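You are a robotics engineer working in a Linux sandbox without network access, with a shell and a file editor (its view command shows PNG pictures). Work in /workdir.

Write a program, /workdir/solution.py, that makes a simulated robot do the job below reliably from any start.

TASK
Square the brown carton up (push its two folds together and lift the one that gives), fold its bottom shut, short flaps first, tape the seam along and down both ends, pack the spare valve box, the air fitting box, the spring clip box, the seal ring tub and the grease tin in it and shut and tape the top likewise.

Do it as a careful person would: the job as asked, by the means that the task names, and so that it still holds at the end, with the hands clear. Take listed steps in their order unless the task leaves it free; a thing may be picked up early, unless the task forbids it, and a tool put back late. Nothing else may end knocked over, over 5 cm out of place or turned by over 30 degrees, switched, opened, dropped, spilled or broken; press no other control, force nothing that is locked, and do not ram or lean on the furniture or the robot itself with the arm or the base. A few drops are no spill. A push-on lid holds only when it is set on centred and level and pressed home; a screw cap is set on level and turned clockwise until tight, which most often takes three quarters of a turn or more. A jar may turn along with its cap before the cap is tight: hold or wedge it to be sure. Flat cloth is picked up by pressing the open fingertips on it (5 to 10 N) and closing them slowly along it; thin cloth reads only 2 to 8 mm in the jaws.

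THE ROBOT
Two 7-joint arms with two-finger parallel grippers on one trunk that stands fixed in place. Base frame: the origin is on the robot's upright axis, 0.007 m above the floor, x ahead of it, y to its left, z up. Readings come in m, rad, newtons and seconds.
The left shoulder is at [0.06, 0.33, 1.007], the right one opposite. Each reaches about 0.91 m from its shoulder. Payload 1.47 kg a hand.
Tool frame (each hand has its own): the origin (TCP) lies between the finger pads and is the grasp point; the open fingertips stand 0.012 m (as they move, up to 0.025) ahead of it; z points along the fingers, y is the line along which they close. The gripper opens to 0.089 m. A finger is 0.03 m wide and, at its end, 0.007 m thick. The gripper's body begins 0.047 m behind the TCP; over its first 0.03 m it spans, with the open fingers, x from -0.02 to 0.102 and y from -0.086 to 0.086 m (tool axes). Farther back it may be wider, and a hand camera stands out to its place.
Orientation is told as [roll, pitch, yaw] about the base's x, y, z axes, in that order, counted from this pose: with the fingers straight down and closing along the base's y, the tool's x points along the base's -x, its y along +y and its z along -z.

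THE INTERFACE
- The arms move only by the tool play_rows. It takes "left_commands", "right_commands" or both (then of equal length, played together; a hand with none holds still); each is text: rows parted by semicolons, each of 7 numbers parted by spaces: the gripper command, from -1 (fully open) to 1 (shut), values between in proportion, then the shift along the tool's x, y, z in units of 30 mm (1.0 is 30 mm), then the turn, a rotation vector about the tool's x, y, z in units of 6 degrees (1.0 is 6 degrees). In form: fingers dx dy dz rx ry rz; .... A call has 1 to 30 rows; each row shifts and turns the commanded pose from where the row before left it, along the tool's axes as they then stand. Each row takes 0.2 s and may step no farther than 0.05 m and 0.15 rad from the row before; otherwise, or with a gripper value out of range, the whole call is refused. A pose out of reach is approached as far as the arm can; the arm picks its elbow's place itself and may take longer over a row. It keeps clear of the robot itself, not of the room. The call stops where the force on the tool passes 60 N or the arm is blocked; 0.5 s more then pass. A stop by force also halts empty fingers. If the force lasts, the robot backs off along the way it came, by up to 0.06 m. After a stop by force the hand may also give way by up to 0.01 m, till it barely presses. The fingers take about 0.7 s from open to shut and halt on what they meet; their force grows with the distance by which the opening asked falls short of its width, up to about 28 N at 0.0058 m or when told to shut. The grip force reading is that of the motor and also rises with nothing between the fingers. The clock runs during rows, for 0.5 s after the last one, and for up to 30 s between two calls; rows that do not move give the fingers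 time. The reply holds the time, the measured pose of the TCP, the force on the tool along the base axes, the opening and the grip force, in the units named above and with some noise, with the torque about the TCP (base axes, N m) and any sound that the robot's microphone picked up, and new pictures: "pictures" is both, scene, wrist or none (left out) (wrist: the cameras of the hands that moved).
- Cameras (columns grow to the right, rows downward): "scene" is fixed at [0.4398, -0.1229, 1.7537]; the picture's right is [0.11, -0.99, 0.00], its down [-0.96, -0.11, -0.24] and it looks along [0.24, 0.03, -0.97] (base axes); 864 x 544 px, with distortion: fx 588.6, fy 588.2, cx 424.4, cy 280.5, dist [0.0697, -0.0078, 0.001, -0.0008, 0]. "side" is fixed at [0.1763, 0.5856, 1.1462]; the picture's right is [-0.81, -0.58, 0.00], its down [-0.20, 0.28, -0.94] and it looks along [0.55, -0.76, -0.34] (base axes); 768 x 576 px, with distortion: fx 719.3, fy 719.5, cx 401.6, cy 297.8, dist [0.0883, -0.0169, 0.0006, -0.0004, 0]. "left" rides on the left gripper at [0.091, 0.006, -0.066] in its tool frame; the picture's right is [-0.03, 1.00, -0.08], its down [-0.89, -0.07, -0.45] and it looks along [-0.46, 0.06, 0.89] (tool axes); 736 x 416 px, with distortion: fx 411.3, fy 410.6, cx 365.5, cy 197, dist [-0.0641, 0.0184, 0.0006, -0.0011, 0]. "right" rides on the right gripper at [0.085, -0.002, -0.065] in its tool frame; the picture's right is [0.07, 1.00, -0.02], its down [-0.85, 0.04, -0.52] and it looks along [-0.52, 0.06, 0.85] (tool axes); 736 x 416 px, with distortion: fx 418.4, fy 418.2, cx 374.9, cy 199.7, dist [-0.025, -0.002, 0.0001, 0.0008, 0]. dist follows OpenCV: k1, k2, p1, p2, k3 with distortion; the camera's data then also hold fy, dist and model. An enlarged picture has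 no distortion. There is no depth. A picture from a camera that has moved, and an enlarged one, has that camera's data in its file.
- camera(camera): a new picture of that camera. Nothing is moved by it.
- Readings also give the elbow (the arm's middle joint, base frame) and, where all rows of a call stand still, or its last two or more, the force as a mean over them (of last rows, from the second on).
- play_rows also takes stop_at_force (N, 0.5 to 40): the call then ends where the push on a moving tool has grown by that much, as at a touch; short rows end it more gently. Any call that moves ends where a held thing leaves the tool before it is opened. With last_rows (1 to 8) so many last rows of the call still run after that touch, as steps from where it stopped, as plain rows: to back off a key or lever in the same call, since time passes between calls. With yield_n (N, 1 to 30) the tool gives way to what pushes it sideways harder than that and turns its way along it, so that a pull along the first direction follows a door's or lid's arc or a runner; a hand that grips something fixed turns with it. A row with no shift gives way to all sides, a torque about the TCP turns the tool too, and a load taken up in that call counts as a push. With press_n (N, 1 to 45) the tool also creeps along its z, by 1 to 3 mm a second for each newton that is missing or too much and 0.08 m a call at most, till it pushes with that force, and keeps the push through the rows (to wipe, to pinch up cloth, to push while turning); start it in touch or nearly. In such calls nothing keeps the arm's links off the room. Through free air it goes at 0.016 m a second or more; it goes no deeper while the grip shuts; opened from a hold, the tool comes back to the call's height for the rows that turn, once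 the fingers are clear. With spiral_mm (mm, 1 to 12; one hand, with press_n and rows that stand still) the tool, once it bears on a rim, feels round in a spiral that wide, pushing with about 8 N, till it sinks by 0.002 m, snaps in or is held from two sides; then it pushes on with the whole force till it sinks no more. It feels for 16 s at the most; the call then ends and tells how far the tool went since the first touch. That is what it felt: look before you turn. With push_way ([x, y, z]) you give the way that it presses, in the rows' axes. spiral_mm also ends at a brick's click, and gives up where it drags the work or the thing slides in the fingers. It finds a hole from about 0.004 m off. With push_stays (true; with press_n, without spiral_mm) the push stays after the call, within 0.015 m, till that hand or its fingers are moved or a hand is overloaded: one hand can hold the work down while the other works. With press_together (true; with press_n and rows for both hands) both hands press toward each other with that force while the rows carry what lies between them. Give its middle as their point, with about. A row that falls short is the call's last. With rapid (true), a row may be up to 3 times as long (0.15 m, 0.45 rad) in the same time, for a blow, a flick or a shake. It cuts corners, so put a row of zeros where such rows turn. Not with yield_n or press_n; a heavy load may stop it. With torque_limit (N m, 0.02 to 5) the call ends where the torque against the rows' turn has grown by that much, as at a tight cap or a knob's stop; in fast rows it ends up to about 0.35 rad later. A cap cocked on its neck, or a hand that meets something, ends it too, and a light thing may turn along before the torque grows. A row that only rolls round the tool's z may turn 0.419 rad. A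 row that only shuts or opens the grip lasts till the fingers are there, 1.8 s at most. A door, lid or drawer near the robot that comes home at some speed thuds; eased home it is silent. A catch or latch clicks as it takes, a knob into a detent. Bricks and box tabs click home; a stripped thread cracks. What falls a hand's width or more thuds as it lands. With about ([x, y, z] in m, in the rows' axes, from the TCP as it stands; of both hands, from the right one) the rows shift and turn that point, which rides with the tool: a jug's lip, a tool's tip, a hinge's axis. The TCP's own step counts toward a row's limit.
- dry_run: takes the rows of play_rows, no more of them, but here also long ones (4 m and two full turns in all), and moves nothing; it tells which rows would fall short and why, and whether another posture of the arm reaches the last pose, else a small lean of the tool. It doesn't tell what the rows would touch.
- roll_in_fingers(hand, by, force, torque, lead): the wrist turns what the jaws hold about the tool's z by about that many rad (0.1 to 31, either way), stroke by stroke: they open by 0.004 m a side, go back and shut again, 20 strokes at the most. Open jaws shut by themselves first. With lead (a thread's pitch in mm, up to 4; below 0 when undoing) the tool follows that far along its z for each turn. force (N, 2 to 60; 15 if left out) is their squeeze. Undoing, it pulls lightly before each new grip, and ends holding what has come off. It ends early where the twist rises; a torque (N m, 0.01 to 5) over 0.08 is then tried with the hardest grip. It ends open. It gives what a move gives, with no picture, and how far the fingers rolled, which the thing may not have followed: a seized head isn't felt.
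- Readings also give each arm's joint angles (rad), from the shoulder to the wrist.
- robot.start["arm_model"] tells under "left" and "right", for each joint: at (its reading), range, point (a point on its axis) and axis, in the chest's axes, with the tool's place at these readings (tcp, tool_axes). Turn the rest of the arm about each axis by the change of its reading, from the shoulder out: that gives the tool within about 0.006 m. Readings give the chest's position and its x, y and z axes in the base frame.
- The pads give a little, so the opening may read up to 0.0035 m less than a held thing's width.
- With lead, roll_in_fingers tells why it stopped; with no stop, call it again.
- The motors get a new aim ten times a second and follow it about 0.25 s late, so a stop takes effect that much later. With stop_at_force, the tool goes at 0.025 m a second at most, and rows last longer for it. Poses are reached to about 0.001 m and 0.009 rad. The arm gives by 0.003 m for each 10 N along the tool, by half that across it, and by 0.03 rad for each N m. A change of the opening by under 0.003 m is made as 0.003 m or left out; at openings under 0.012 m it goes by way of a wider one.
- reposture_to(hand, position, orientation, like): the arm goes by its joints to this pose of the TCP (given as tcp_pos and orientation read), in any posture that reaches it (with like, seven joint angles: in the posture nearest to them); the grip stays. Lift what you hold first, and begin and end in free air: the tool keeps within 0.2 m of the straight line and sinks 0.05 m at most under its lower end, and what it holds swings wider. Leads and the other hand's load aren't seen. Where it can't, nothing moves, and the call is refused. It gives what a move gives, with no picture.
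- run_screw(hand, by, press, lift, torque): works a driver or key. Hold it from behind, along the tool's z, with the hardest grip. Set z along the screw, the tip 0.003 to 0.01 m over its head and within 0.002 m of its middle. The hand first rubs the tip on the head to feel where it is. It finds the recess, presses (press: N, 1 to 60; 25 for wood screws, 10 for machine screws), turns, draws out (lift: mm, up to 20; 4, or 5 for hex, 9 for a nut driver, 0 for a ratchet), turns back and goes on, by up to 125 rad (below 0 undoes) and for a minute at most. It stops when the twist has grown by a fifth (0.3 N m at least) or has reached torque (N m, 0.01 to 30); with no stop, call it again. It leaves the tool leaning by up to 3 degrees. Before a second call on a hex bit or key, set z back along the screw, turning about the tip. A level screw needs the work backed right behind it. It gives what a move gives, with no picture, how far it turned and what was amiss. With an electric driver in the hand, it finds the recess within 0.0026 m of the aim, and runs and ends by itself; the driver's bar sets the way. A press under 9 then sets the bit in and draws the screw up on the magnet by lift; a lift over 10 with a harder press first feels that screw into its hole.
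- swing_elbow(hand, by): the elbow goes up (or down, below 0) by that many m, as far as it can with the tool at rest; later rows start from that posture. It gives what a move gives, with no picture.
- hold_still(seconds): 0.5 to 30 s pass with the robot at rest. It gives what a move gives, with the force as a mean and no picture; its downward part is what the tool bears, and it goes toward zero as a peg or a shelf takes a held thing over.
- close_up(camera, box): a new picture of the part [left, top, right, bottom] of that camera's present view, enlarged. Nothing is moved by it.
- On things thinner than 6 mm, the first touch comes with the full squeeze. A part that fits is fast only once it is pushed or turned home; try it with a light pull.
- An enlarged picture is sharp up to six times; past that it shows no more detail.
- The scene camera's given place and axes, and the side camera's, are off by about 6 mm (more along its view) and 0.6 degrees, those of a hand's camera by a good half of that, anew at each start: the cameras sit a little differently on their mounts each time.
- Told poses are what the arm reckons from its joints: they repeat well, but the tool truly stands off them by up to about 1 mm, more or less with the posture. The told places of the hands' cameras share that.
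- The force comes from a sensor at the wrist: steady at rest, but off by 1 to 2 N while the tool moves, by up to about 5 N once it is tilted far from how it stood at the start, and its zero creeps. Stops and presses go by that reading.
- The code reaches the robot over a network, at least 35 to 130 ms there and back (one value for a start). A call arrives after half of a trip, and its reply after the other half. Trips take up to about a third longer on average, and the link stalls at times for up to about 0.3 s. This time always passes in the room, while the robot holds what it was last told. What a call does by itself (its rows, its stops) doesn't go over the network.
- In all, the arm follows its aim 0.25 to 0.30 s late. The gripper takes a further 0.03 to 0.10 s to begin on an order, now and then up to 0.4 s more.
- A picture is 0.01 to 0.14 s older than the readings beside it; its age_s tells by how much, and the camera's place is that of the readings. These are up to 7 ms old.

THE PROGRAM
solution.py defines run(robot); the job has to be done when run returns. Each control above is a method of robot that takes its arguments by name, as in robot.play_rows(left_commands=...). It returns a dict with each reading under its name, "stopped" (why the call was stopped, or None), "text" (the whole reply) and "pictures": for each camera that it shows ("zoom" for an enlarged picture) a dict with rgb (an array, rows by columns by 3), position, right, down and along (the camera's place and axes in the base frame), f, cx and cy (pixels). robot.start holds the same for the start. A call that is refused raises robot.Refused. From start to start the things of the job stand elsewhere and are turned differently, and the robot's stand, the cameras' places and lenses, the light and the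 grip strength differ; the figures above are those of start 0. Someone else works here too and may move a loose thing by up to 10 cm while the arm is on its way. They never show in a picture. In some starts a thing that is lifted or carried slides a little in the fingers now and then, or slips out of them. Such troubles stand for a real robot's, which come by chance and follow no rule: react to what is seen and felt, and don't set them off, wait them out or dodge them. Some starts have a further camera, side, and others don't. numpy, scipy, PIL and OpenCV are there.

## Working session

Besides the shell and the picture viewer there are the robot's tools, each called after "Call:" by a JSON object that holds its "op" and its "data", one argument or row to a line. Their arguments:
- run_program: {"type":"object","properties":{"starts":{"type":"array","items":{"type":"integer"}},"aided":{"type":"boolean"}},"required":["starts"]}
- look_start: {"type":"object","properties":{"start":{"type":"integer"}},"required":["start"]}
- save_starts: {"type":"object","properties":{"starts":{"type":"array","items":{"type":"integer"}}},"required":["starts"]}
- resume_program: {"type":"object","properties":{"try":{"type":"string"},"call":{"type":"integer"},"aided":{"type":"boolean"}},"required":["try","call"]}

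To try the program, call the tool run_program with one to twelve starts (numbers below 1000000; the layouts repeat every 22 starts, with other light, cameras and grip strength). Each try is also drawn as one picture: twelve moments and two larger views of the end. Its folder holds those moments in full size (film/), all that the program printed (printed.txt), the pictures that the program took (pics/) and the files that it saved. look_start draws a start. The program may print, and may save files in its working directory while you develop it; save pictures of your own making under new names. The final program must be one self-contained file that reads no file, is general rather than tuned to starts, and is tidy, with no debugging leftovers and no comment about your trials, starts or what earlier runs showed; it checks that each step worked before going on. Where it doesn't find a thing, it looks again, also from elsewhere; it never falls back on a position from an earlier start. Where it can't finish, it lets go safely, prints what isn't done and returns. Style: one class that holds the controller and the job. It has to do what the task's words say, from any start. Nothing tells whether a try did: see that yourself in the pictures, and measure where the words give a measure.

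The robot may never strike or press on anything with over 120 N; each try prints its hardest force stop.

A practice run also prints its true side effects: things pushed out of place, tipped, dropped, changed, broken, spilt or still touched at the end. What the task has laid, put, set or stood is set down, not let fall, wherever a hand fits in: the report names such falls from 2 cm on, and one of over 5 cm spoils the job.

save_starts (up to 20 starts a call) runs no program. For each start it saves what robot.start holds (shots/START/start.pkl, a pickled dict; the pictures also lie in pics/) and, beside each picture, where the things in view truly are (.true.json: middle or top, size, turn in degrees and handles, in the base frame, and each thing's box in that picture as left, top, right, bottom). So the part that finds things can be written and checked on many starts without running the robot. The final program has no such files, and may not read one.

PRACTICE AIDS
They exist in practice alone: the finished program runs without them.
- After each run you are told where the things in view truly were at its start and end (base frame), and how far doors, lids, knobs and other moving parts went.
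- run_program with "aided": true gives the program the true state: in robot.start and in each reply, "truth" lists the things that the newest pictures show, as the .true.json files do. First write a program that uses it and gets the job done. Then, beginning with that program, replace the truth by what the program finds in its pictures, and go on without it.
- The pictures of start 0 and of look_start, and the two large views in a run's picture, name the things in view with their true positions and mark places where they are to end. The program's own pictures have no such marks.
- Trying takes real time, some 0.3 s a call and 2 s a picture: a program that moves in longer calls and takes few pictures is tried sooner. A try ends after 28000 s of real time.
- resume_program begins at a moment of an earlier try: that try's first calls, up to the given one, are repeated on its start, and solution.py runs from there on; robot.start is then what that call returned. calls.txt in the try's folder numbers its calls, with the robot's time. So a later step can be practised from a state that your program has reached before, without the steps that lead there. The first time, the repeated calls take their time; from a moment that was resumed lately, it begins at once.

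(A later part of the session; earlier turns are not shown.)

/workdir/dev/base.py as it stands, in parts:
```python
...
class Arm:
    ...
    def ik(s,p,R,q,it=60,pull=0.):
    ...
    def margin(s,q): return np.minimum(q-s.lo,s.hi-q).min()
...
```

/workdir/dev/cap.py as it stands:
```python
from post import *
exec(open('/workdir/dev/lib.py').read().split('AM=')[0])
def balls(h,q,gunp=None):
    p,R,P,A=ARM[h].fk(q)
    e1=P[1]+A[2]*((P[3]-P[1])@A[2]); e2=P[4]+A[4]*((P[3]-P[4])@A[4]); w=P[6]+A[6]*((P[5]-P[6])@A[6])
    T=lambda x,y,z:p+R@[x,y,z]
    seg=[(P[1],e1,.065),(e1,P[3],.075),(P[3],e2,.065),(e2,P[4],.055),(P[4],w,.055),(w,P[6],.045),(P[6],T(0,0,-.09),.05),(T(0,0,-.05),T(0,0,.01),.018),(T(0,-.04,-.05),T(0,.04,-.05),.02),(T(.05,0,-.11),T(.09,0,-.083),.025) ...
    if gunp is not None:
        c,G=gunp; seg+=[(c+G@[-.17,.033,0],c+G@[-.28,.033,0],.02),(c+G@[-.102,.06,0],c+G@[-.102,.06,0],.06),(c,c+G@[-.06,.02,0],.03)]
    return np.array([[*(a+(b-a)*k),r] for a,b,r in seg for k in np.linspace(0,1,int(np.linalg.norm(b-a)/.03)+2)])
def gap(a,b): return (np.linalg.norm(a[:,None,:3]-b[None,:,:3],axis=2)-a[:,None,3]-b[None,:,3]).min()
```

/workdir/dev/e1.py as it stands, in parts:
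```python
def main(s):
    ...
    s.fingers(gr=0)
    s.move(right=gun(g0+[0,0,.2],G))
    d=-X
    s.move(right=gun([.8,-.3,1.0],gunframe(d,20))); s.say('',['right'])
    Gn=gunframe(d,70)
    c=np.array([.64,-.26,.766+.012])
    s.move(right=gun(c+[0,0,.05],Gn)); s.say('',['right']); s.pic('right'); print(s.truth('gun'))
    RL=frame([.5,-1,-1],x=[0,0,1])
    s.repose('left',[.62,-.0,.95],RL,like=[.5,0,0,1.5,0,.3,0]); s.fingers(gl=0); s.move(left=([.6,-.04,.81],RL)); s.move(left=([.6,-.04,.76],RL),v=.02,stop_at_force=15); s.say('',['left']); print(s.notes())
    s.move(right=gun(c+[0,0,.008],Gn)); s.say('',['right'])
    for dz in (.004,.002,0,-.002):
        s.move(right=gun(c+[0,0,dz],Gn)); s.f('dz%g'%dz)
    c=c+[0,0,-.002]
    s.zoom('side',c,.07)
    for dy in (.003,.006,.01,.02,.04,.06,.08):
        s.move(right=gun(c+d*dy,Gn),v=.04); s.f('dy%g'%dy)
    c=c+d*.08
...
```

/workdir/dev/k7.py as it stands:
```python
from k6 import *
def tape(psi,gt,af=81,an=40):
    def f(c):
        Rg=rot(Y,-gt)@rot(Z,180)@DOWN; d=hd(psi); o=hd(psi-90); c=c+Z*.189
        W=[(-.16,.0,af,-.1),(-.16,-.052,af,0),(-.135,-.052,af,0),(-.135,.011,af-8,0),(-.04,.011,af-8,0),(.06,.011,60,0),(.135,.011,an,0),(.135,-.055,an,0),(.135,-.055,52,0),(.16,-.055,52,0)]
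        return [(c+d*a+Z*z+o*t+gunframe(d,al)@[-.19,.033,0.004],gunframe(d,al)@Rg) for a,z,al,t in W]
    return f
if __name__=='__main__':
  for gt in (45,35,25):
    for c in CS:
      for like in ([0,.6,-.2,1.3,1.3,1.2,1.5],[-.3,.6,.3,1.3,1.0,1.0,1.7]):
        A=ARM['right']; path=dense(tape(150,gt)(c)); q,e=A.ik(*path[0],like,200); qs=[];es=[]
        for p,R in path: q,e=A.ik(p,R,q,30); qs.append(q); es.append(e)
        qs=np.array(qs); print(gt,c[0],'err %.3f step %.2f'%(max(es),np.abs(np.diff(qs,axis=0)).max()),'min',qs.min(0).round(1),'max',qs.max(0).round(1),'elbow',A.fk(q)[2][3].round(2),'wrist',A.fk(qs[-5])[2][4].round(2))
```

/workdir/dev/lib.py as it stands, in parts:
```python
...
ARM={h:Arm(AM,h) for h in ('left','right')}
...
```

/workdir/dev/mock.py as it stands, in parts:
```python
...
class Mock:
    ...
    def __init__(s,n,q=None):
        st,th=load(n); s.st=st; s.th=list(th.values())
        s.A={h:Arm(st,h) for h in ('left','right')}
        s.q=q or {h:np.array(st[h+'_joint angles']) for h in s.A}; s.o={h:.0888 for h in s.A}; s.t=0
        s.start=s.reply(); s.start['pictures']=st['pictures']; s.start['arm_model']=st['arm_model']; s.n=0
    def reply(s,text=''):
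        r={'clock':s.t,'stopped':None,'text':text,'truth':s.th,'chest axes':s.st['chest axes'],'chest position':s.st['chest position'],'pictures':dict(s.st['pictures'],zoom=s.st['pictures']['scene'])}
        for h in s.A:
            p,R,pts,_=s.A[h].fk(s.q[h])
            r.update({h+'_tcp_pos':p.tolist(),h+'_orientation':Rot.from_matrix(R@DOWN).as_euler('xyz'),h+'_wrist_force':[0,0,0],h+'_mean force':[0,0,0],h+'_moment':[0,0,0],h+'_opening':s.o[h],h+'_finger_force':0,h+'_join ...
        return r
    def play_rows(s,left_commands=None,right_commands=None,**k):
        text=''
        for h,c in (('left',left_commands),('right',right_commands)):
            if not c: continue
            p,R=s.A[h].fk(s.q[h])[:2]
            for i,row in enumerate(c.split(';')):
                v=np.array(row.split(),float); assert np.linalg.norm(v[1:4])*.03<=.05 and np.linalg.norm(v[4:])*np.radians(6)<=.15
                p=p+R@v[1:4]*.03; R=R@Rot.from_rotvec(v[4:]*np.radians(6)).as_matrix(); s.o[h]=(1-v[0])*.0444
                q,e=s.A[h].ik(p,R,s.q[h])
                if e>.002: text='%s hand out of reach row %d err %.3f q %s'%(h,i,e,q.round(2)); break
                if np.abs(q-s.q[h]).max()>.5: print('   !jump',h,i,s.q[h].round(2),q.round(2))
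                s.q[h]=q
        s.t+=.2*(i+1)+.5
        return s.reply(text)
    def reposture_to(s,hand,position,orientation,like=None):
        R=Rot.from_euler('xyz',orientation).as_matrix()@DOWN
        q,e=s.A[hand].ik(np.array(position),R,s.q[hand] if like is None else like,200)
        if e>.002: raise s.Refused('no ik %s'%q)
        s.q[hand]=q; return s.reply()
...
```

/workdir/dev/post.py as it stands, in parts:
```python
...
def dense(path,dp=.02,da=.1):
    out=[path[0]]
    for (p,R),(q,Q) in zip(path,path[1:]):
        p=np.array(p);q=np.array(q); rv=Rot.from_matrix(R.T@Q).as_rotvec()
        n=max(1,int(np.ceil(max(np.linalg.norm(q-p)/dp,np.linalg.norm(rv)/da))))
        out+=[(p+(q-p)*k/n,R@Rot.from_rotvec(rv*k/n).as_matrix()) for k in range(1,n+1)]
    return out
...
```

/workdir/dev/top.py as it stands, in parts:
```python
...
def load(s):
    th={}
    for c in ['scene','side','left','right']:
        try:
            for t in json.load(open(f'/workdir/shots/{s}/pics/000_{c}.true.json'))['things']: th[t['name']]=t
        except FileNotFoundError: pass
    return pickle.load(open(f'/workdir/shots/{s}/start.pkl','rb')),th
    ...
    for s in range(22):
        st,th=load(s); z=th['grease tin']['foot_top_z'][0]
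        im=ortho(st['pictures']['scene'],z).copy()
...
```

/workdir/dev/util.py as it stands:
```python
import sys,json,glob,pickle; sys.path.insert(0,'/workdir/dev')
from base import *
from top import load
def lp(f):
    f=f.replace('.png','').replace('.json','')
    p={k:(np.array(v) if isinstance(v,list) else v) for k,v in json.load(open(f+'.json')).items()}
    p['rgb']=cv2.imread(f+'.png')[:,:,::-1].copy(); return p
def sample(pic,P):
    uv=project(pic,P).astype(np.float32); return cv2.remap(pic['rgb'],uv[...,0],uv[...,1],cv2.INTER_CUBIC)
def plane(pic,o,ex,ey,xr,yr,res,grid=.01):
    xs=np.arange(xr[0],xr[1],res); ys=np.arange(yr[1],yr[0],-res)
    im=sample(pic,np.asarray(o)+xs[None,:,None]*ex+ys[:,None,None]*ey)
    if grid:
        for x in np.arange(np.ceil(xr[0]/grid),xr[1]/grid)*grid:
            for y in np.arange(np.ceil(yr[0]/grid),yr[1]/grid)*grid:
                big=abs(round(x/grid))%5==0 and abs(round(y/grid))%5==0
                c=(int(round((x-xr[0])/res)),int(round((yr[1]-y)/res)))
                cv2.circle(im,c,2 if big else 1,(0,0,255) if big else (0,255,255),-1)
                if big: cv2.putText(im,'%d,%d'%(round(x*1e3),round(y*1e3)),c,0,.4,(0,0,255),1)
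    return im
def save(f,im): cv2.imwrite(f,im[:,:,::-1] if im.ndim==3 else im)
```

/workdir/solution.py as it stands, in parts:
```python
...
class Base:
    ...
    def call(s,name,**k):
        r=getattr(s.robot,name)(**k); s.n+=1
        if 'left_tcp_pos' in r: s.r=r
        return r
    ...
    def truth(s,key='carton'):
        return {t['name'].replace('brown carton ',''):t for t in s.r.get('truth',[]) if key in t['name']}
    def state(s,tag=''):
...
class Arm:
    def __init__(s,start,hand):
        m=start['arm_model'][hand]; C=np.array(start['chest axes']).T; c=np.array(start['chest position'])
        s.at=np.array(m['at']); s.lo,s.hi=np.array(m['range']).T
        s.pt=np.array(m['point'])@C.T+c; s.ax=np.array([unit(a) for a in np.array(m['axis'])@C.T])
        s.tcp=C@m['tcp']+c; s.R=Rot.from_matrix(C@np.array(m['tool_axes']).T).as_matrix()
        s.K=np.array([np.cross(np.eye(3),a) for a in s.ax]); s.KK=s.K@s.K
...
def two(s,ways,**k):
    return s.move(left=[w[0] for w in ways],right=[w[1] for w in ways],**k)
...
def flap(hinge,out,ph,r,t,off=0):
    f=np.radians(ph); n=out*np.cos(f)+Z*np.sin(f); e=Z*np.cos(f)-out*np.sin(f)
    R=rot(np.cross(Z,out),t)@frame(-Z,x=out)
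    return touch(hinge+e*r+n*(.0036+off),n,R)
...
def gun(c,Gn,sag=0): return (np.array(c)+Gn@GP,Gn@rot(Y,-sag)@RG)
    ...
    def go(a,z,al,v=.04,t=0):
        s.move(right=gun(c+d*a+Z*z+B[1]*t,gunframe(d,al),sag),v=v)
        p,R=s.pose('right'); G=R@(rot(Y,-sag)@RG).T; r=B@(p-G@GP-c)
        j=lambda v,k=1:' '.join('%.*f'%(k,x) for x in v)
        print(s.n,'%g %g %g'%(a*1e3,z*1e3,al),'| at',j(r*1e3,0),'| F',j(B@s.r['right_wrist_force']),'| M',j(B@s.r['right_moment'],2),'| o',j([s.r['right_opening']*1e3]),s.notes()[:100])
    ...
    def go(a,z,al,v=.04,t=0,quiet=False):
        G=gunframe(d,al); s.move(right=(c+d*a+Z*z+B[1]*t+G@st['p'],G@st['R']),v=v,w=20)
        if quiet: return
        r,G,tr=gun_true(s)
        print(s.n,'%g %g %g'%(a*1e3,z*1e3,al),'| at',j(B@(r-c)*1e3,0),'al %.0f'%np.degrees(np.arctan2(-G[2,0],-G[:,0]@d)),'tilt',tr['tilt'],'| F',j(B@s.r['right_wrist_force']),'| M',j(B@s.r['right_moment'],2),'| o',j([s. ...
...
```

```bash
cd /workdir && cat > dev/k8.py <<'EOF'
from k7 import *
A=ARM['right']
for psi in map(int,sys.argv[1:]):
  for cx in (.59,.62,.645,.67):
    row=[]
    for cy in (-.18,-.14,-.1,-.06,-.02):
      best=(-9,)
      for sw in (-.4,0,.3,.6,.9,1.2):
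        path=dense(tape(psi,45)(np.array([cx,cy,.76]))); q,e=A.ik(*path[0],[-.1-sw*.7,.6,sw,1.3,1.0-sw*.6,1.1,1.6+sw*.3],200); qs=[];es=[]
        for p,R in path: q,e=A.ik(p,R,q,30); qs.append(q); es.append(e)
        qs=np.array(qs); m=min(A.margin(x) for x in qs); st=np.abs(np.diff(qs,axis=0)).max()
        best=max(best,(min(m,.6)-st-100*max(es),m,st,qs[:,3].min(),sw))
      row.append('m%.1f s%.2f j%.1f w%4.1f'%best[1:])
    print(psi,cx,' | '.join(row))
EOF
cd dev; export OMP_NUM_THREADS=1; python3 k8.py 143 150 >/tmp/1 & python3 k8.py 157 164 >/tmp/2; wait; cat /tmp/1 /tmp/2
```

```text
143 0.59 m0.5 s0.08 j1.7 w 0.6 | m0.6 s0.10 j1.7 w 0.9 | m0.6 s0.08 j1.7 w 0.6 | m0.6 s0.08 j1.7 w 0.9 | m0.5 s0.18 j1.7 w 1.2
143 0.62 m0.6 s0.09 j1.5 w 0.9 | m0.6 s0.09 j1.6 w 0.9 | m0.7 s0.08 j1.6 w 0.9 | m0.7 s0.13 j1.6 w 1.2 | m0.2 s0.10 j1.5 w 1.2
143 0.645 m0.6 s0.14 j1.4 w 0.9 | m0.6 s0.08 j1.4 w 0.9 | m0.7 s0.08 j1.4 w 0.9 | m0.5 s0.09 j1.4 w 1.2 | m0.0 s0.09 j1.4 w 1.2
143 0.67 m0.6 s0.12 j1.2 w 0.9 | m0.7 s0.08 j1.3 w 0.9 | m0.8 s0.11 j1.3 w 1.2 | m0.2 s0.10 j1.3 w 1.2 | m0.0 s0.36 j1.2 w 1.2
150 0.59 m0.4 s0.10 j1.5 w 0.6 | m0.5 s0.11 j1.6 w 0.9 | m0.6 s0.10 j1.6 w 0.9 | m0.6 s0.08 j1.6 w 0.6 | m0.7 s0.08 j1.5 w 0.9
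150 0.62 m0.4 s0.11 j1.4 w 0.9 | m0.5 s0.11 j1.4 w 0.9 | m0.6 s0.11 j1.4 w 0.9 | m0.7 s0.08 j1.4 w 0.9 | m0.6 s0.09 j1.4 w 0.9
150 0.645 m0.5 s0.11 j1.2 w 0.9 | m0.6 s0.20 j1.3 w 0.9 | m0.6 s0.11 j1.3 w 0.9 | m0.7 s0.08 j1.2 w 0.9 | m0.6 s0.09 j1.2 w 1.2
150 0.67 m0.6 s0.15 j1.0 w 0.9 | m0.5 s0.13 j1.1 w 0.6 | m0.6 s0.11 j1.1 w 0.9 | m0.7 s0.09 j1.1 w 0.9 | m0.3 s0.10 j1.0 w 1.2
157 0.59 m0.2 s0.10 j1.4 w 0.6 | m0.4 s0.11 j1.4 w 0.6 | m0.5 s0.11 j1.4 w 0.9 | m0.6 s0.11 j1.4 w 0.9 | m0.6 s0.10 j1.4 w 0.9
157 0.62 m0.3 s0.12 j1.2 w 0.6 | m0.5 s0.16 j1.2 w 0.6 | m0.5 s0.12 j1.3 w 0.9 | m0.5 s0.12 j1.2 w 0.6 | m0.6 s0.09 j1.2 w 0.9
157 0.645 m0.4 s0.15 j1.0 w 0.6 | m0.5 s0.13 j1.1 w 0.9 | m0.6 s0.15 j1.1 w 0.9 | m0.6 s0.14 j1.0 w 0.6 | m0.7 s0.10 j1.0 w 0.9
157 0.67 m0.5 s0.19 j0.7 w 0.6 | m0.6 s0.15 j0.8 w 0.9 | m0.7 s0.21 j0.8 w 0.9 | m0.7 s0.15 j0.7 w 0.9 | m0.7 s0.18 j0.7 w 0.9
164 0.59 m0.1 s0.11 j1.1 w 0.3 | m0.2 s0.10 j1.2 w 0.6 | m0.4 s0.11 j1.3 w 0.6 | m0.5 s0.16 j1.3 w 0.6 | m0.6 s0.14 j1.2 w 0.9
164 0.62 m0.2 s0.11 j0.9 w 0.6 | m0.3 s0.12 j1.0 w 0.6 | m0.4 s0.15 j1.0 w 0.6 | m0.5 s0.15 j1.0 w 0.9 | m0.7 s0.17 j1.0 w 0.9
164 0.645 m0.0 s0.40 j0.4 w 1.2 | m0.4 s0.16 j0.7 w 0.6 | m0.5 s0.18 j0.8 w 0.6 | m0.6 s0.17 j0.7 w 0.9 | m0.7 s0.22 j0.6 w 0.9Traceback (most recent call last):
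  File "/workdir/dev/k8.py", line 13, in <module>
    row.append('m%.1f s%.2f j%.1f w%4.1f'%best[1:])
               ~~~~~~~~~~~~~~~~~~~~~~~~~~^~~~~~~~~
TypeError: not enough arguments for format string
```

```bash
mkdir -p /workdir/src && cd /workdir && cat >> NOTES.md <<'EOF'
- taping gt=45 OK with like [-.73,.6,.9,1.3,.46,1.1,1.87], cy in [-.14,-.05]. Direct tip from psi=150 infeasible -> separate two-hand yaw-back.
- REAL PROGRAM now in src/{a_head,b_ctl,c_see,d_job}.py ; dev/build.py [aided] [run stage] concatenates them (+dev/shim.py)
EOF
cat > src/a_head.py <<'EOF'
"""Squares up a carton, shuts and tapes its bottom, packs five items, and shuts and tapes its top.

Lengths are in metres and angles in degrees. A pose is a pair: position and rotation matrix. A heading is a
level direction, counted from the base's x axis.
"""
import itertools

import cv2
import numpy as np
from scipy.optimize import least_squares
from scipy.spatial.transform import Rotation

X, Y, Z = np.eye(3)
DOWN = np.diag([-1.0, 1.0, -1.0])
HANDS = ("left", "right")

# The robot.
OPEN = 0.0888
STIFFNESS = 1150.0  # N/m at the tool
TIP = np.array([0, 0, 0.024])  # the end of the shut fingers, in the tool frame
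POSTURE_PIN = [0.19, 0.87, 1.08, 1.91, -1.95, 1.31, 0.54]
POSTURE_TAPE = [-0.73, 0.6, 0.9, 1.3, 0.46, 1.1, 1.87]
POSTURE_TIP = {"left": [0.45, 0.46, -0.33, 2.03, 2.11, 1.19, -2.25],
               "right": [0.16, 0.8, -0.72, 1.69, 1.83, 1.86, -2.08]}

# The carton: half its inside length and width, its board and flaps, and the height of its walls' middle
# over the table in each of the three ways in which it rests.
HALF_LENGTH, HALF_WIDTH, BOARD, FLAP = 0.12, 0.085, 0.0036, 0.086
HALF_HEIGHT = 0.052  # from the walls' middle to the hinge of a long flap
SHORT_DROP = 0.0045  # how much lower the short flaps are hinged
ON_SIDE, ON_FLAPS, ON_BOTTOM = 0.0886, 0.1355, 0.0538
ACROSS, ASKEW = 90, 150  # headings of its length: for work from both ends, and for folding, packing and taping

# The tape gun's frame: the origin is the roller's middle, x points from the handle toward the roller, and z is
# up while the gun lies on its side.
GUN_HALF_WIDTH = 0.029
GUN_GRIP = np.array([-0.190, 0.033, 0.002])
GUN_MIDDLE = np.array([-0.1415, 0.0505, 0])
GUN_HUB = np.array([-0.102, 0.060, 0.025])
ROLLER = 0.0115

# The items in the order of packing. size: usual length, width and height. slot: where it is set down, along and
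# across the carton. turn, pitch: how the hand stands there. lead: how far ahead of its middle it is gripped.
# sweep: whether it is then pushed over to the wall, where the open hand does not fit.
ITEMS = {
    "spare valve box": dict(size=(0.095, 0.046, 0.038), round=False, slot=(0.054, -0.002), turn=0, pitch=4,
                            lead=0.014, sweep=True),
    "spring clip box": dict(size=(0.080, 0.044, 0.030), round=False, slot=(-0.057, -0.002), turn=0, pitch=23,
                            lead=-0.020, sweep=True),
    "seal ring tub": dict(size=(0.050, 0.050, 0.040), round=True, slot=(0.011, 0.007), turn=47, pitch=19,
                          lead=0, sweep=False),
    "air fitting box": dict(size=(0.075, 0.050, 0.034), round=False, slot=(-0.064, 0.032), turn=34, pitch=30,
                            lead=-0.012, sweep=False),
    "grease tin": dict(size=(0.052, 0.052, 0.032), round=True, slot=(0.074, 0.015), turn=-33, pitch=-14,
                       lead=0, sweep=False),
}


def unit(vector):
    return np.asarray(vector, float) / np.linalg.norm(vector)


def sin(angle):
    return np.sin(np.radians(angle))


def cos(angle):
    return np.cos(np.radians(angle))


def wrap(angle):
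    return (angle + 180) % 360 - 180


def level(heading):
    return np.array([cos(heading), sin(heading), 0])


def heading_of(vector):
    return np.degrees(np.arctan2(vector[1], vector[0]))


def turn(axis, angle):
    return Rotation.from_rotvec(unit(axis) * np.radians(angle)).as_matrix()


def tool(heading, pitch=0, roll=0):
    """Fingers down and the camera toward heading; pitch swings the fingers that way, roll to the left of it."""
    return turn(Z, heading) @ turn(X, roll) @ turn(Y, -pitch) @ np.diag([1.0, -1.0, -1.0])


def placed(point, rotation, spot=TIP):
    """The pose that brings a spot of the tool to a point."""
    return point - rotation @ spot, rotation


def shifted(pose, by):
    return pose[0] + by, pose[1]


def touching(point, normal, rotation):
    """The pose in which the shut fingers just touch a surface at a point."""
    way = -rotation.T @ normal
    corner = np.append(np.clip(4 * way[:2], -1, 1) * [0.010, 0.002], TIP[2] - 0.005)
    return placed(point, rotation, corner + 0.005 * way)


def distance_to(thing, points):
    """How far points are from an upright box or cylinder."""
    local = (np.atleast_2d(points) - thing["foot"]) @ turn(Z, thing["heading"])
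    half = np.array(thing["size"][:2]) / 2
    if thing["round"]:
        aside = np.linalg.norm(local[:, :2], axis=1) - half[0]
    else:
        beyond = np.abs(local[:, :2]) - half
        aside = np.linalg.norm(np.maximum(beyond, 0), axis=1) + np.minimum(beyond.max(axis=1), 0)
    return np.maximum(aside, local[:, 2] - thing["size"][2])


def outline_of(thing):
    """Points round the foot of an upright box or cylinder."""
    ring = np.array([level(angle) for angle in range(0, 360, 15)])
    if not thing["round"]:
        ring /= np.abs(ring).max(axis=1, keepdims=True)
    return thing["foot"] + (ring * thing["size"] / 2) @ turn(Z, thing["heading"]).T


def hand_points(pose, opening):
    """The outermost points of a hand: fingers, knuckles, body, camera and wrist."""
    spots = []
    for side in (1, -1):
        for x in (-0.0155, 0, 0.0155):
            spots += [(x, side * (opening / 2 + 0.0065), 0.022), (x, side * (opening / 2 + 0.0125), 0.008),
                      (x, side * opening / 2, 0.022)]
        spots += [(0, side * (0.054 + 0.38 * opening), -0.055), (-0.056, side * 0.017, -0.082),
                  (0.11, side * 0.021, -0.07), (0, side * 0.05, -0.16), (side * 0.05, 0, -0.16)]
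    return pose[0] + np.array(spots) @ pose[1].T


def project(picture, points):
    """The pixels at which a picture shows points."""
    axes = np.array([picture["right"], picture["down"], picture["along"]])
    local = (points - np.asarray(picture["position"])) @ axes.T
    x, y = local[..., 0] / local[..., 2], local[..., 1] / local[..., 2]
    k1, k2, p1, p2, k3 = picture.get("dist", np.zeros(5))
    r2 = x * x + y * y
    gain = 1 + r2 * (k1 + r2 * (k2 + r2 * k3))
    u = x * gain + 2 * p1 * x * y + p2 * (r2 + 2 * x * x)
    v = y * gain + p1 * (r2 + 2 * y * y) + 2 * p2 * x * y
    return np.stack([picture["f"] * u + picture["cx"], picture.get("fy", picture["f"]) * v + picture["cy"]], -1)


def on_level(picture, pixels, height):
    """The points at a height that a picture shows at pixels."""
    lens = np.array([[picture["f"], 0, picture["cx"]], [0, picture.get("fy", picture["f"]), picture["cy"]], [0, 0, 1]])
    pixels = np.asarray(pixels, float).reshape(-1, 1, 2)
    flat = cv2.undistortPoints(pixels, lens, np.asarray(picture.get("dist", np.zeros(5)), float)).reshape(-1, 2)
    rays = flat @ np.array([picture["right"], picture["down"]]) + picture["along"]
    return picture["position"] + rays * (height - picture["position"][2]) / rays[:, 2:]
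EOF
cat > src/b_ctl.py <<'EOF'


class CartonPacker:
    """The controller and the job. A step that cannot be done raises RuntimeError."""

    def __init__(self, robot):
        self.robot = robot
        self.now = robot.start
        self.arms = {hand: self.read_arm(hand) for hand in HANDS}
        self.aim = {hand: self.pose(hand) for hand in HANDS}
        self.opening = {hand: self.now[hand + "_opening"] for hand in HANDS}
        self.holding = {hand: False for hand in HANDS}
        self.sounds = []
        self.table = 0.76  # its height: a guess for the first look, then felt
        self.edges = []  # its front and left edge, each as an inward normal and a distance
        self.spot = None  # where on it the carton is worked on
        self.foot, self.heading, self.middle = None, ACROSS, ON_SIDE  # how the carton rests
        self.items = {}  # those that are on the table
        self.gun = None  # the tape gun's pose on the table
        self.gun_home = None
        self.gun_in_hand = None

    # ------------------------------------------------------------------------------------------------ kinematics

    def read_arm(self, hand):
        start = self.robot.start
        model = start["arm_model"][hand]
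        axes, origin = np.array(start["chest axes"]), np.array(start["chest position"])
        return dict(at=np.array(model["at"]), range=np.array(model["range"]).T,
                    points=np.array(model["point"]) @ axes + origin,
                    axes=np.array([unit(axis) for axis in np.array(model["axis"]) @ axes]),
                    tcp=np.array(model["tcp"]) @ axes + origin,
                    rotation=Rotation.from_matrix((np.array(model["tool_axes"]) @ axes).T).as_matrix())

    def forward(self, hand, joints):
        """The tool's pose at these joint angles, and the Jacobian."""
        arm = self.arms[hand]
        turns = Rotation.from_rotvec(arm["axes"] * (joints - arm["at"])[:, None]).as_matrix()
        rotation, shift = np.eye(3), np.zeros(3)
        points, axes = np.empty((7, 3)), np.empty((7, 3))
        for i in range(7):
            points[i], axes[i] = rotation @ arm["points"][i] + shift, rotation @ arm["axes"][i]
            rotation = rotation @ turns[i]
            shift = points[i] - rotation @ arm["points"][i]
        tcp = rotation @ arm["tcp"] + shift
        return (tcp, rotation @ arm["rotation"]), np.vstack([np.cross(axes, tcp - points).T, 0.3 * axes.T])

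    def inverse(self, hand, pose, like=None):
        """Joint angles for a pose, near a posture; by default the one with the elbow up."""
        if like is None:
            side = 1 if hand == "left" else -1
            bearing = self.bearing(hand, pose[0])
            roll = wrap(heading_of(pose[1][:, 0]) - bearing)
            like = [-side * np.radians(bearing), 0.4, 0, 1.5, 0, 1.0, side * np.radians(roll)]
        joints = np.array(like, float)
        low, high = self.arms[hand]["range"]
        for _ in range(200):
            (tcp, rotation), jacobian = self.forward(hand, joints)
            error = np.append(pose[0] - tcp, 0.3 * Rotation.from_matrix(pose[1] @ rotation.T).as_rotvec())
            size = np.linalg.norm(error)
            if size < 3e-4:
                return joints
            step = jacobian.T @ np.linalg.solve(jacobian @ jacobian.T + (1e-5 + 0.02 * size) * np.eye(6), error)
            joints = np.clip(joints + step * min(1, 0.4 / np.abs(step).max()), low + 0.02, high - 0.02)
        raise RuntimeError(f"the {hand} arm does not reach {np.round(pose[0], 3)}")

    def bearing(self, hand, point):
        return heading_of(point - self.arms[hand]["points"][0])

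    def within_reach(self, hand, pose):
        """Whether the wrist is near enough to the shoulder in this pose."""
        along = pose[1][:, 2]
        wrist = pose[0] - 0.247 * along - self.arms[hand]["points"][0]
        return np.linalg.norm(wrist - 0.076 * unit(wrist - along * (wrist @ along))) < 0.632

    # ---------------------------------------------------------------------------------------------------- motion

    def call(self, control, **arguments):
        reply = getattr(self.robot, control)(**arguments)
        if "left_tcp_pos" in reply:
            self.now = reply
        for line in reply["text"].splitlines():
            if line.startswith("heard:"):
                self.sounds += [sound.strip() for sound in line[6:].split(",")]
        return reply

    def pose(self, hand):
        rotation = Rotation.from_euler("xyz", self.now[hand + "_orientation"]).as_matrix() @ DOWN
        return np.array(self.now[hand + "_tcp_pos"]), rotation

    def force(self, hand):
        return np.array(self.now[hand + "_wrist_force"])

    def has_hold(self, hand):
        """Whether something keeps the jaws from the opening that was asked."""
        return self.now[hand + "_opening"] > self.opening[hand] + 0.004

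    def move(self, speed=0.2, spin=40, **ways):
        """Takes the hands named (left=, right=) through a pose or a list of poses, in step.

        With stop_at_force, it returns whether a touch ended the move. It also ends where a held thing is lost.
        """
        options = {key: ways.pop(key) for key in list(ways) if key not in HANDS}
        ways = {hand: [way] if isinstance(way, tuple) else way for hand, way in ways.items()}
        steps, last = [], {hand: self.aim[hand] for hand in ways}
        for poses in zip(*ways.values()):
            goal = dict(zip(ways, poses))
            shifts = {hand: goal[hand][0] - last[hand][0] for hand in ways}
            turns = {hand: Rotation.from_matrix(last[hand][1].T @ goal[hand][1]).as_rotvec() for hand in ways}
            seconds = max(max(np.linalg.norm(shifts[hand]) / speed, np.degrees(np.linalg.norm(turns[hand])) / spin)
                          for hand in ways)
            for part in np.linspace(0, 1, int(seconds / 0.2) + 2)[1:]:
                steps.append({hand: (last[hand][0] + part * shifts[hand],
                                     last[hand][1] @ Rotation.from_rotvec(part * turns[hand]).as_matrix())
                              for hand in ways})
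            last = goal
        for first in range(0, len(steps), 30):
            chunk = steps[first:first + 30]
            commands = {hand + "_commands": ";".join(self.row(hand, step[hand]) for step in chunk) for hand in ways}
            reply = self.call("play_rows", **commands, **options)
            short = "out of reach" in reply["text"]
            if not (reply["stopped"] or short):
                continue
            self.aim.update({hand: self.pose(hand) for hand in ways})
            if short:
                raise RuntimeError("a pose was out of reach")
            if "left the tool" not in reply["stopped"]:
                if "stop_at_force" in options:
                    return True
                raise RuntimeError("a move was stopped: " + reply["stopped"])
            if any(self.holding[hand] and not self.has_hold(hand) for hand in ways):
                return False
            done = np.argmin([sum(np.linalg.norm(step[hand][0] - self.aim[hand][0])
                                  + 0.1 * np.linalg.norm(step[hand][1] - self.aim[hand][1]) for hand in ways)
                              for step in chunk])
            rest = {hand: [step[hand] for step in steps[first + done:]] for hand in ways}
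            return self.move(speed, spin, **rest, **options)
        return False

    def row(self, hand, pose):
        """The row that takes a hand on from its aim to a pose, which becomes its aim."""
        position, rotation = self.aim[hand]
        self.aim[hand] = pose
        numbers = [np.clip(1 - 2 * self.opening[hand] / OPEN, -1, 1), *(rotation.T @ (pose[0] - position) / 0.03),
                   *(Rotation.from_matrix(rotation.T @ pose[1]).as_rotvec(degrees=True) / 6)]
        return " ".join(f"{number:.5f}" for number in numbers)

    def move_pairs(self, pairs, **options):
        return self.move(left=[pair[0] for pair in pairs], right=[pair[1] for pair in pairs], **options)

    def shift(self, hand, *steps, **options):
        """Moves a hand by one vector after another."""
        return self.move(**{hand: [shifted(self.aim[hand], by) for by in np.cumsum(steps, axis=0)]}, **options)

    def fingers(self, hand, opening):
        self.opening[hand] = opening
        self.move(**{hand: self.aim[hand]})

    def travel(self, hand, pose, like=None):
        """Takes an arm through free air to a pose, in a chosen posture."""
        goal = self.inverse(hand, pose, like)
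        for parts in (1, 3):
            start = np.array(self.now[hand + "_joint angles"])
            try:
                for part in range(1, parts + 1):
                    joints = start + (goal - start) * part / parts
                    self.reposture(hand, pose if part == parts else self.forward(hand, joints)[0], joints)
                return
            except self.robot.Refused:
                continue
        raise RuntimeError(f"the {hand} arm found no way to {np.round(pose[0], 3)}")

    def reposture(self, hand, pose, joints):
        for _ in range(3):
            reply = self.call("reposture_to", hand=hand, position=pose[0].tolist(), like=joints.tolist(),
                              orientation=Rotation.from_matrix(pose[1] @ DOWN).as_euler("xyz").tolist())
            self.aim[hand] = self.pose(hand)
            if not reply["stopped"]:
                return
            if "left the tool" not in reply["stopped"]:
                break
        raise RuntimeError("a move was stopped: " + reply["stopped"])

    def rest(self, hand):
        """Takes an arm up and out of the way, to where its camera overlooks its side of the table."""
        self.travel(hand, (np.array([0.57, 0.24 if hand == "left" else -0.5, 1.22]), tool(0, 36)))

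    def press_down(self, hand, force, depth=0.03):
        """Lowers a hand until it touches, and then presses with a force."""
        if not self.shift(hand, -depth * Z, stop_at_force=3):
            return False
        self.shift(hand, -(force - 2) / STIFFNESS * Z, speed=0.04)
        return True

    def drag(self, hand, start, end, opening, force):
        """Presses the fingertips on a thing at one pose and slides it over the table to another."""
        self.travel(hand, shifted(start, 0.09 * Z))
        self.opening[hand] = opening
        self.move(**{hand: shifted(start, 0.015 * Z)}, speed=0.1)
        if self.press_down(hand, force):
            self.move(**{hand: shifted(end, (self.aim[hand][0][2] - end[0][2]) * Z)}, speed=0.07, spin=15)
        self.shift(hand, 0.1 * Z)
EOF
cat > src/d_job.py <<'EOF'

    # ------------------------------------------------------------------------------------------ clearing the table

    def get_bearings(self):
        """Finds the table, its height and what is on it, and picks the spot to work on."""
        for hand in HANDS:
            self.rest(hand)
        pictures = [self.picture(hand) for hand in HANDS]
        self.find_edges(pictures)
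        self.survey(pictures)
        things = [*self.items.values(), self.flat_carton()]
        free = max((point for point in self.table_points(0.06) if self.within_reach("left", placed(point, tool(0, 15)))),
                   key=lambda point: min(distance_to(thing, point)[0] for thing in things))
        rotation = tool(self.bearing("left", free), 15)
        self.travel("left", touching(free + 0.12 * Z, Z, rotation))
        self.opening["left"] = 0
        self.shift("left", -0.09 * Z, speed=0.08)
        if not self.shift("left", -0.07 * Z, stop_at_force=3):
            raise RuntimeError("the table was not felt")
        position, rotation = self.pose("left")
        self.table = (position + rotation @ [-0.0135, 0, TIP[2] - 0.002])[2] - 0.002
        self.shift("left", 0.1 * Z)
        self.rest("left")
        self.find_edges(pictures)
        self.survey(pictures)
        normal, distance = self.edges[0]
        x = max(0.6, (distance + 0.07 * normal[1]) / normal[0] + 0.133)
        y = min(-0.05, 0.33 - np.sqrt(max(0.7 ** 2 - (x - 0.06) ** 2, 0)))
        self.spot = np.array([x, y, self.table])

    def table_points(self, margin):
        """A grid over the left part of the table."""
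        points = np.array([(x, y, self.table) for x in np.arange(0.46, 0.9, 0.015) for y in np.arange(-0.1, 0.5, 0.015)])
        return points[self.inside_table(points) > margin]

    def inside_table(self, points):
        return np.min([points @ normal - distance for normal, distance in self.edges], axis=0)

    def flat_carton(self):
        return dict(foot=self.at(-HALF_WIDTH, 0, 0), heading=self.heading, size=(0.42, 0.275, 0.013), round=False)

    def standing_carton(self):
        return dict(foot=self.spot, heading=ASKEW, size=(0.26, 0.19, 0.2), round=False)

    def others(self, name):
        return [item for other, item in self.items.items() if other != name]

    def grip_pose(self, item, heading, pitch, lead=0):
        point = item["foot"] + lead * level(heading) + (item["size"][2] - 0.008) * Z
        return placed(point, tool(heading, pitch), np.array([0, 0, 0.012]))

    def room_for_hand(self, pose, item, obstacles):
        points = hand_points(pose, item["size"][1] + 0.016)
        return min([distance_to(thing, points).min() for thing in obstacles], default=1)

    def plan_grip(self, item, obstacles, pitches, lead=0, least_room=0.002):
        """The heading and pitch from which the left hand takes an item best, or None."""
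        bearing = self.bearing("left", item["foot"])
        headings = bearing + np.arange(-90, 91, 15) if item["round"] else item["heading"] + np.array([0, 180])
        choices = []
        for heading, pitch in itertools.product(headings, pitches):
            pose = self.grip_pose(item, heading, pitch, lead)
            aside = abs(wrap(heading - bearing))
            if aside < 125 and self.within_reach("left", pose) and self.within_reach("left", shifted(pose, 0.1 * Z)):
                room = self.room_for_hand(pose, item, obstacles)
                if room > least_room:
                    choices.append((min(room, 0.015) - 3e-5 * (aside + abs(pitch)), heading, pitch))
        return max(choices)[1:] if choices else None

    def ready_to_pack(self, name, items):
        """Whether an item is out of the carton's way and can be gripped as its slot asks."""
        item, kind = items[name], ITEMS[name]
        obstacles = [self.standing_carton()] + [items[other] for other in items if other != name]
        return (outline_of(item)[:, 1].min() > self.spot[1] + 0.18
                and self.plan_grip(item, obstacles, [kind["pitch"]], kind["lead"]) is not None)

    def plan_parking(self, name, pitch, carton):
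        """A place for an item where it is ready to pack and keeps no other item from being so."""
        ready = [other for other in self.items if other != name and self.ready_to_pack(other, self.items)]
        obstacles = self.others(name) + [carton]
        shoulder = self.arms["left"]["points"][0]
        points = self.table_points(0.04)
        points = points[points[:, 1] > self.spot[1] + 0.215]
        best_range = 0.66 + 0.004 * ITEMS[name]["pitch"]
        cost = np.abs(np.linalg.norm((points - shoulder)[:, :2], axis=1) - best_range) + 0.2 * points[:, 1]
        for room, aside in itertools.product((0.012, 0.005), (0, 30, -30, 60, -60, 90)):
            for point in points[np.argsort(cost)]:
                item = dict(self.items[name], foot=point, heading=self.bearing("left", point) + aside)
                outline, pose = outline_of(item), self.grip_pose(item, item["heading"], pitch)
                if (self.inside_table(outline).min() < 0.02 or outline[:, 1].min() < self.spot[1] + 0.19
                        or min(distance_to(thing, outline).min() for thing in obstacles) < 0.01 + room
                        or not self.within_reach("left", shifted(pose, 0.1 * Z))
                        or self.room_for_hand(pose, item, obstacles) < room):
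                    continue
                grown = dict(item, size=np.add(item["size"], (room, room, 0)),
                             foot=point + 0.008 * level(self.bearing("left", point)))
                if all(self.ready_to_pack(other, {**self.items, name: grown}) for other in [name] + ready):
                    return item
        raise RuntimeError(f"there is no room to put the {name} aside")

    def plan_pull(self, name, carton):
        """The pitch of the hand and the free place for sliding an item within easier reach, or None."""
        item, obstacles = self.items[name], self.others(name) + [carton]
        top, bearing = item["size"][2] * Z, self.bearing("left", item["foot"])
        pitch = next((pitch for pitch in (20, 35, 45, 52, 58)
                      if self.within_reach("left", touching(item["foot"] + top, Z, tool(bearing, pitch)))), 62)
        points, outline = self.table_points(0.07), outline_of(item)
        gaps = [min(distance_to(thing, outline).min() - 0.001, 0.012) for thing in obstacles]
        for point in points[np.argsort(np.linalg.norm(points - item["foot"], axis=1))]:
            path = np.vstack([outline + part * (point - item["foot"]) for part in np.linspace(0.1, 1, 10)])
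            beyond = dict(item, foot=point + 0.025 * level(bearing))
            if (all(distance_to(thing, path).min() > gap for thing, gap in zip(obstacles, gaps))
                    and self.plan_grip(dict(item, foot=point), obstacles, (10, 25), least_room=0.01)
                    and self.plan_grip(beyond, [], (10, 25))):
                return pitch, point
        return None

    def make_room(self):
        """Puts aside the items that are in the carton's way or awkward to take."""
        for _ in range(20):
            waiting = [name for name in self.items if not self.ready_to_pack(name, self.items)]
            if not waiting:
                self.look_for_items(list(ITEMS))
                if all(self.ready_to_pack(name, self.items) for name in self.items):
                    return
            else:
                self.rearrange(waiting, self.flat_carton())
        raise RuntimeError("the items could not be put aside")

    def rearrange(self, names, carton):
        """Parks one of these items or, if none can be gripped, slides one nearer."""
        names = sorted(names, key=lambda name: (self.items[name]["foot"][1] > self.spot[1] + 0.22,
                                                self.items[name]["foot"][0]))
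        for name in names:
            grip = self.plan_grip(self.items[name], self.others(name) + [carton], (10, 25, 40))
            if grip:
                parked = self.plan_parking(name, grip[1], carton)
                if self.pick(name, *grip):
                    self.park(name, parked, grip[1])
                return
        for name in names:
            pull = self.plan_pull(name, carton)
            if pull:
                self.pull(name, *pull)
                return
        raise RuntimeError("these cannot be reached: " + ", ".join(names))

    def pull(self, name, pitch, point):
        rotation = tool(self.bearing("left", self.items[name]["foot"]), pitch)
        top = self.items[name]["size"][2] * Z
        if self.look_closely(name, touching(self.items[name]["foot"] + top, Z, rotation)):
            start = touching(self.items[name]["foot"] + top, Z, rotation)
            self.drag("left", start, touching(point + top, Z, rotation), 0, 9)
            self.look_for_items(list(self.items))

    def pick(self, name, heading, pitch, lead=0):
        """Lifts an item with the left hand. If that fails, it looks anew where the items are."""
        if not self.look_closely(name, self.grip_pose(self.items[name], heading, pitch)):
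            return False
        item = self.items[name]
        if not item["round"]:
            heading += wrap(2 * (item["heading"] - heading)) / 2
        pose = self.grip_pose(item, heading, pitch, lead)
        self.opening["left"] = item["size"][1] + 0.016
        self.move(left=[shifted(pose, 0.055 * Z), shifted(pose, 0.032 * Z)], speed=0.12)
        if not self.move(left=pose, stop_at_force=5):
            self.fingers("left", item["size"][1] - 0.014)
            self.holding["left"] = self.has_hold("left")
            item["size"] = (item["size"][0], self.now["left_opening"] + 0.001, item["size"][2])
        self.move(left=shifted(pose, 0.07 * Z), speed=0.12)
        return self.still_carrying()

    def still_carrying(self):
        """Whether the left hand has its item; if not, it looks anew where the items are."""
        if self.holding["left"] and self.has_hold("left"):
            return True
        self.holding["left"] = False
        self.look_for_items(list(self.items))
        return False

    def set_down(self, item, pose):
        """Lowers the held item from 0.03 m above a pose until it stands, and lets go."""
        self.move(left=shifted(pose, -0.008 * Z), stop_at_force=3)
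        self.holding["left"] = False
        self.fingers("left", item["size"][1] + 0.006)

    def park(self, name, parked, pitch):
        parked["size"] = self.items[name]["size"]
        pose = self.grip_pose(parked, parked["heading"], pitch)
        self.move(left=[self.halfway(shifted(pose, 0.07 * Z)), shifted(pose, 0.07 * Z), shifted(pose, 0.03 * Z)])
        if self.still_carrying():
            self.set_down(parked, pose)
            self.shift("left", 0.1 * Z)
            self.items[name] = parked

    def halfway(self, pose):
        """A pose halfway to another, by which the left hand turns the way that its wrist allows."""
        position, rotation = self.aim["left"]
        bearing = self.bearing("left", position)
        here, there = (wrap(heading_of(axes[:, 0]) - bearing) for axes in (rotation, pose[1]))
        return (position + pose[0]) / 2, turn(Z, (there - here) / 2) @ rotation

    # --------------------------------------------------------------------------------------------- squaring it up

    def at(self, along, across, height):
        """A point by the carton: along its length toward the left, across it away from the robot, over the table."""
        return self.foot + along * level(self.heading) + across * level(self.heading - 90) + height * Z

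    def square_up(self):
        for _ in range(9):
            angle = self.look_at_sleeve()
            if angle > 72:
                return
            if angle > 14:
                self.set_creases()
            elif np.linalg.norm(self.foot - self.spot) > 0.015 or abs(self.heading - ACROSS) > 5:
                self.slide_flat_carton()
            else:
                self.open_sleeve()
        raise RuntimeError("the carton does not stay square")

    def slide_flat_carton(self):
        spot = np.array([-0.0135, 0, 0.012])
        start = placed(self.at(-HALF_WIDTH, 0, 0.012), tool(self.heading - 90, 15), spot)
        end = placed(self.spot - HALF_WIDTH * level(ACROSS), tool(ACROSS - 90, 15), spot)
        self.drag("right", start, end, OPEN, 8)

    def open_sleeve(self):
        """Pushes the flat carton's two folds together, and lifts the right one along its arc."""
        edge = np.array([-0.015, 0, 0.0215])

        def hands(angle, force):
            give, climb = force / STIFFNESS, np.interp(angle, [55, 90], [0, 0.06])
            left = self.at(HALF_LENGTH + 0.002 - give - climb * cos(angle), 0, 0.001 + climb * sin(angle))
            right = self.at(give - HALF_LENGTH - 0.003 - 2 * HALF_WIDTH * cos(angle), 0,
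                            2 * HALF_WIDTH * sin(angle) - 0.005 - angle / 15000)
            return (placed(left, tool(self.heading, -np.clip(angle - 60, 0, 35)), edge),
                    placed(right, tool(self.heading - 180, -np.clip(angle - 45, 0, 20)), edge))

        beside = hands(2, -16)
        for hand, pose in zip(HANDS, beside):
            self.travel(hand, shifted(pose, 0.1 * Z))
            self.opening[hand] = 0.055
        self.move_pairs([[shifted(pose, 0.02 * Z) for pose in beside]], speed=0.1)
        if not self.move_pairs([[shifted(pose, 0.002 * Z) for pose in beside]], stop_at_force=4):
            self.move_pairs([hands(2, -8), hands(2, 24)], speed=0.025)
            arc = [(5, 24), (10, 18), (20, 10), (30, 6), (45, 4), (60, 3), (75, 2), (90, 1), (100, 1)]
            self.move_pairs([hands(*step) for step in arc], speed=0.045)
            self.move_pairs([hands(angle, -4) for angle in (85, 70, 55, 40)] + [hands(25, -25)], speed=0.1)
        self.move(**{hand: shifted(self.aim[hand], 0.15 * Z + side * 0.03 * level(self.heading))
                     for hand, side in zip(HANDS, (1, -1))})
        self.rest("left")

    def set_creases(self):
        """Pins the half open carton by a flap and folds it well past square, so that it springs back to square."""
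        away, edge = level(self.heading - 90), np.array([-0.015, 0, 0.0215])
        pin = placed(self.at(-0.02, -0.121, 0), tool(self.heading - 180, 0, 55))
        self.travel("left", shifted(pin, 0.11 * Z - 0.09 * away), POSTURE_PIN)
        self.opening.update(left=0, right=0.055)
        self.move(left=[shifted(pin, 0.018 * Z - 0.03 * away), shifted(pin, 0.018 * Z)], speed=0.1)
        self.move(left=shifted(pin, -0.003 * Z), speed=0.03)

        def on_fold(angle, gap=0.003):
            point = self.at(-HALF_LENGTH - gap - 2 * HALF_WIDTH * cos(angle), 0, 2 * HALF_WIDTH * sin(angle) - 0.012)
            return placed(point, tool(self.heading - 180, -20), edge)

        def on_wall(angle, gap=BOARD):
            point = self.at(-HALF_LENGTH - 0.158 * cos(angle) - gap * sin(angle), 0,
                            BOARD + 0.158 * sin(angle) - gap * cos(angle))
            return placed(point, tool(self.heading - 180, -np.clip(110 - angle, 0, 20)), edge)

        self.travel("right", shifted(on_fold(16, 0.02), 0.15 * Z))
        self.move(right=on_fold(16, 0.02))
        self.move(right=[on_fold(angle) for angle in (20, 35, 50, 70, 85)]
                  + [on_wall(angle) for angle in (95, 105, 120, 134)], speed=0.07)
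        self.move(right=[on_wall(angle, 0.008) for angle in (120, 100, 80, 65)], speed=0.08)
        self.shift("right", 0.12 * Z)
        self.shift("left", 0.022 * Z, -0.06 * away, 0.2 * Z + 0.15 * Y)
        self.rest("left")

    # ------------------------------------------------------------------------------------------ turning it about

    def clasp(self, point, heading, pitch, inward, gap):
        """The poses of both hands with their fingertips a gap away from the carton's end walls."""
        return [touching(point + side * (HALF_LENGTH + BOARD + gap) * level(heading), side * level(heading),
                         tool(heading - 90, pitch) @ turn(X, -side * inward)) for side in (1, -1)]

    def tip_over(self, *rests):
        """Tips the carton away from the robot between both hands, a quarter turn for each rest that is given."""
        def hands(foot, heading, height, tipped, gap):
            offset = turn(level(heading), tipped) @ (0.03 * Z - 0.03 * level(heading - 90))
            return self.clasp(foot + height * Z + offset, heading, 75 - tipped, 65, gap)

        for hand, pose in zip(HANDS, hands(self.foot, self.heading, 0.21, 0, 0.06)):
            self.travel(hand, pose, POSTURE_TIP[hand])
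            self.opening[hand] = 0
        for middle in rests:
            here = (self.foot, self.heading)
            self.move_pairs([hands(*here, 0.19, 0, 0.05), hands(*here, self.middle, 0, 0.04)], speed=0.1)
            before = self.force("left") - self.force("right")
            self.move_pairs([hands(*here, self.middle, 0, -0.007)], speed=0.05)
            if (self.force("left") - self.force("right") - before) @ level(self.heading) < 5:
                raise RuntimeError("the carton was not felt between the hands")
            self.move_pairs([hands(self.foot + part * (self.spot - self.foot),
                                   self.heading + part * (ACROSS - self.heading), 0.19, 90 * part, -0.007)
                             for part in np.linspace(0, 1, 7)] + [hands(self.spot, ACROSS, middle + 0.012, 90, -0.007)],
                            speed=0.15, spin=35)
            self.foot, self.heading, self.middle = self.spot, ACROSS, middle
            self.move_pairs([hands(self.spot, ACROSS, middle - 0.002, 90, -0.007)], speed=0.03)
            self.move_pairs([hands(self.spot, ACROSS, middle, 90, 0.03)], speed=0.06)
            self.move_pairs([hands(self.spot, ACROSS, 0.21, tipped, 0.06) for tipped in (90, 45, 0)])
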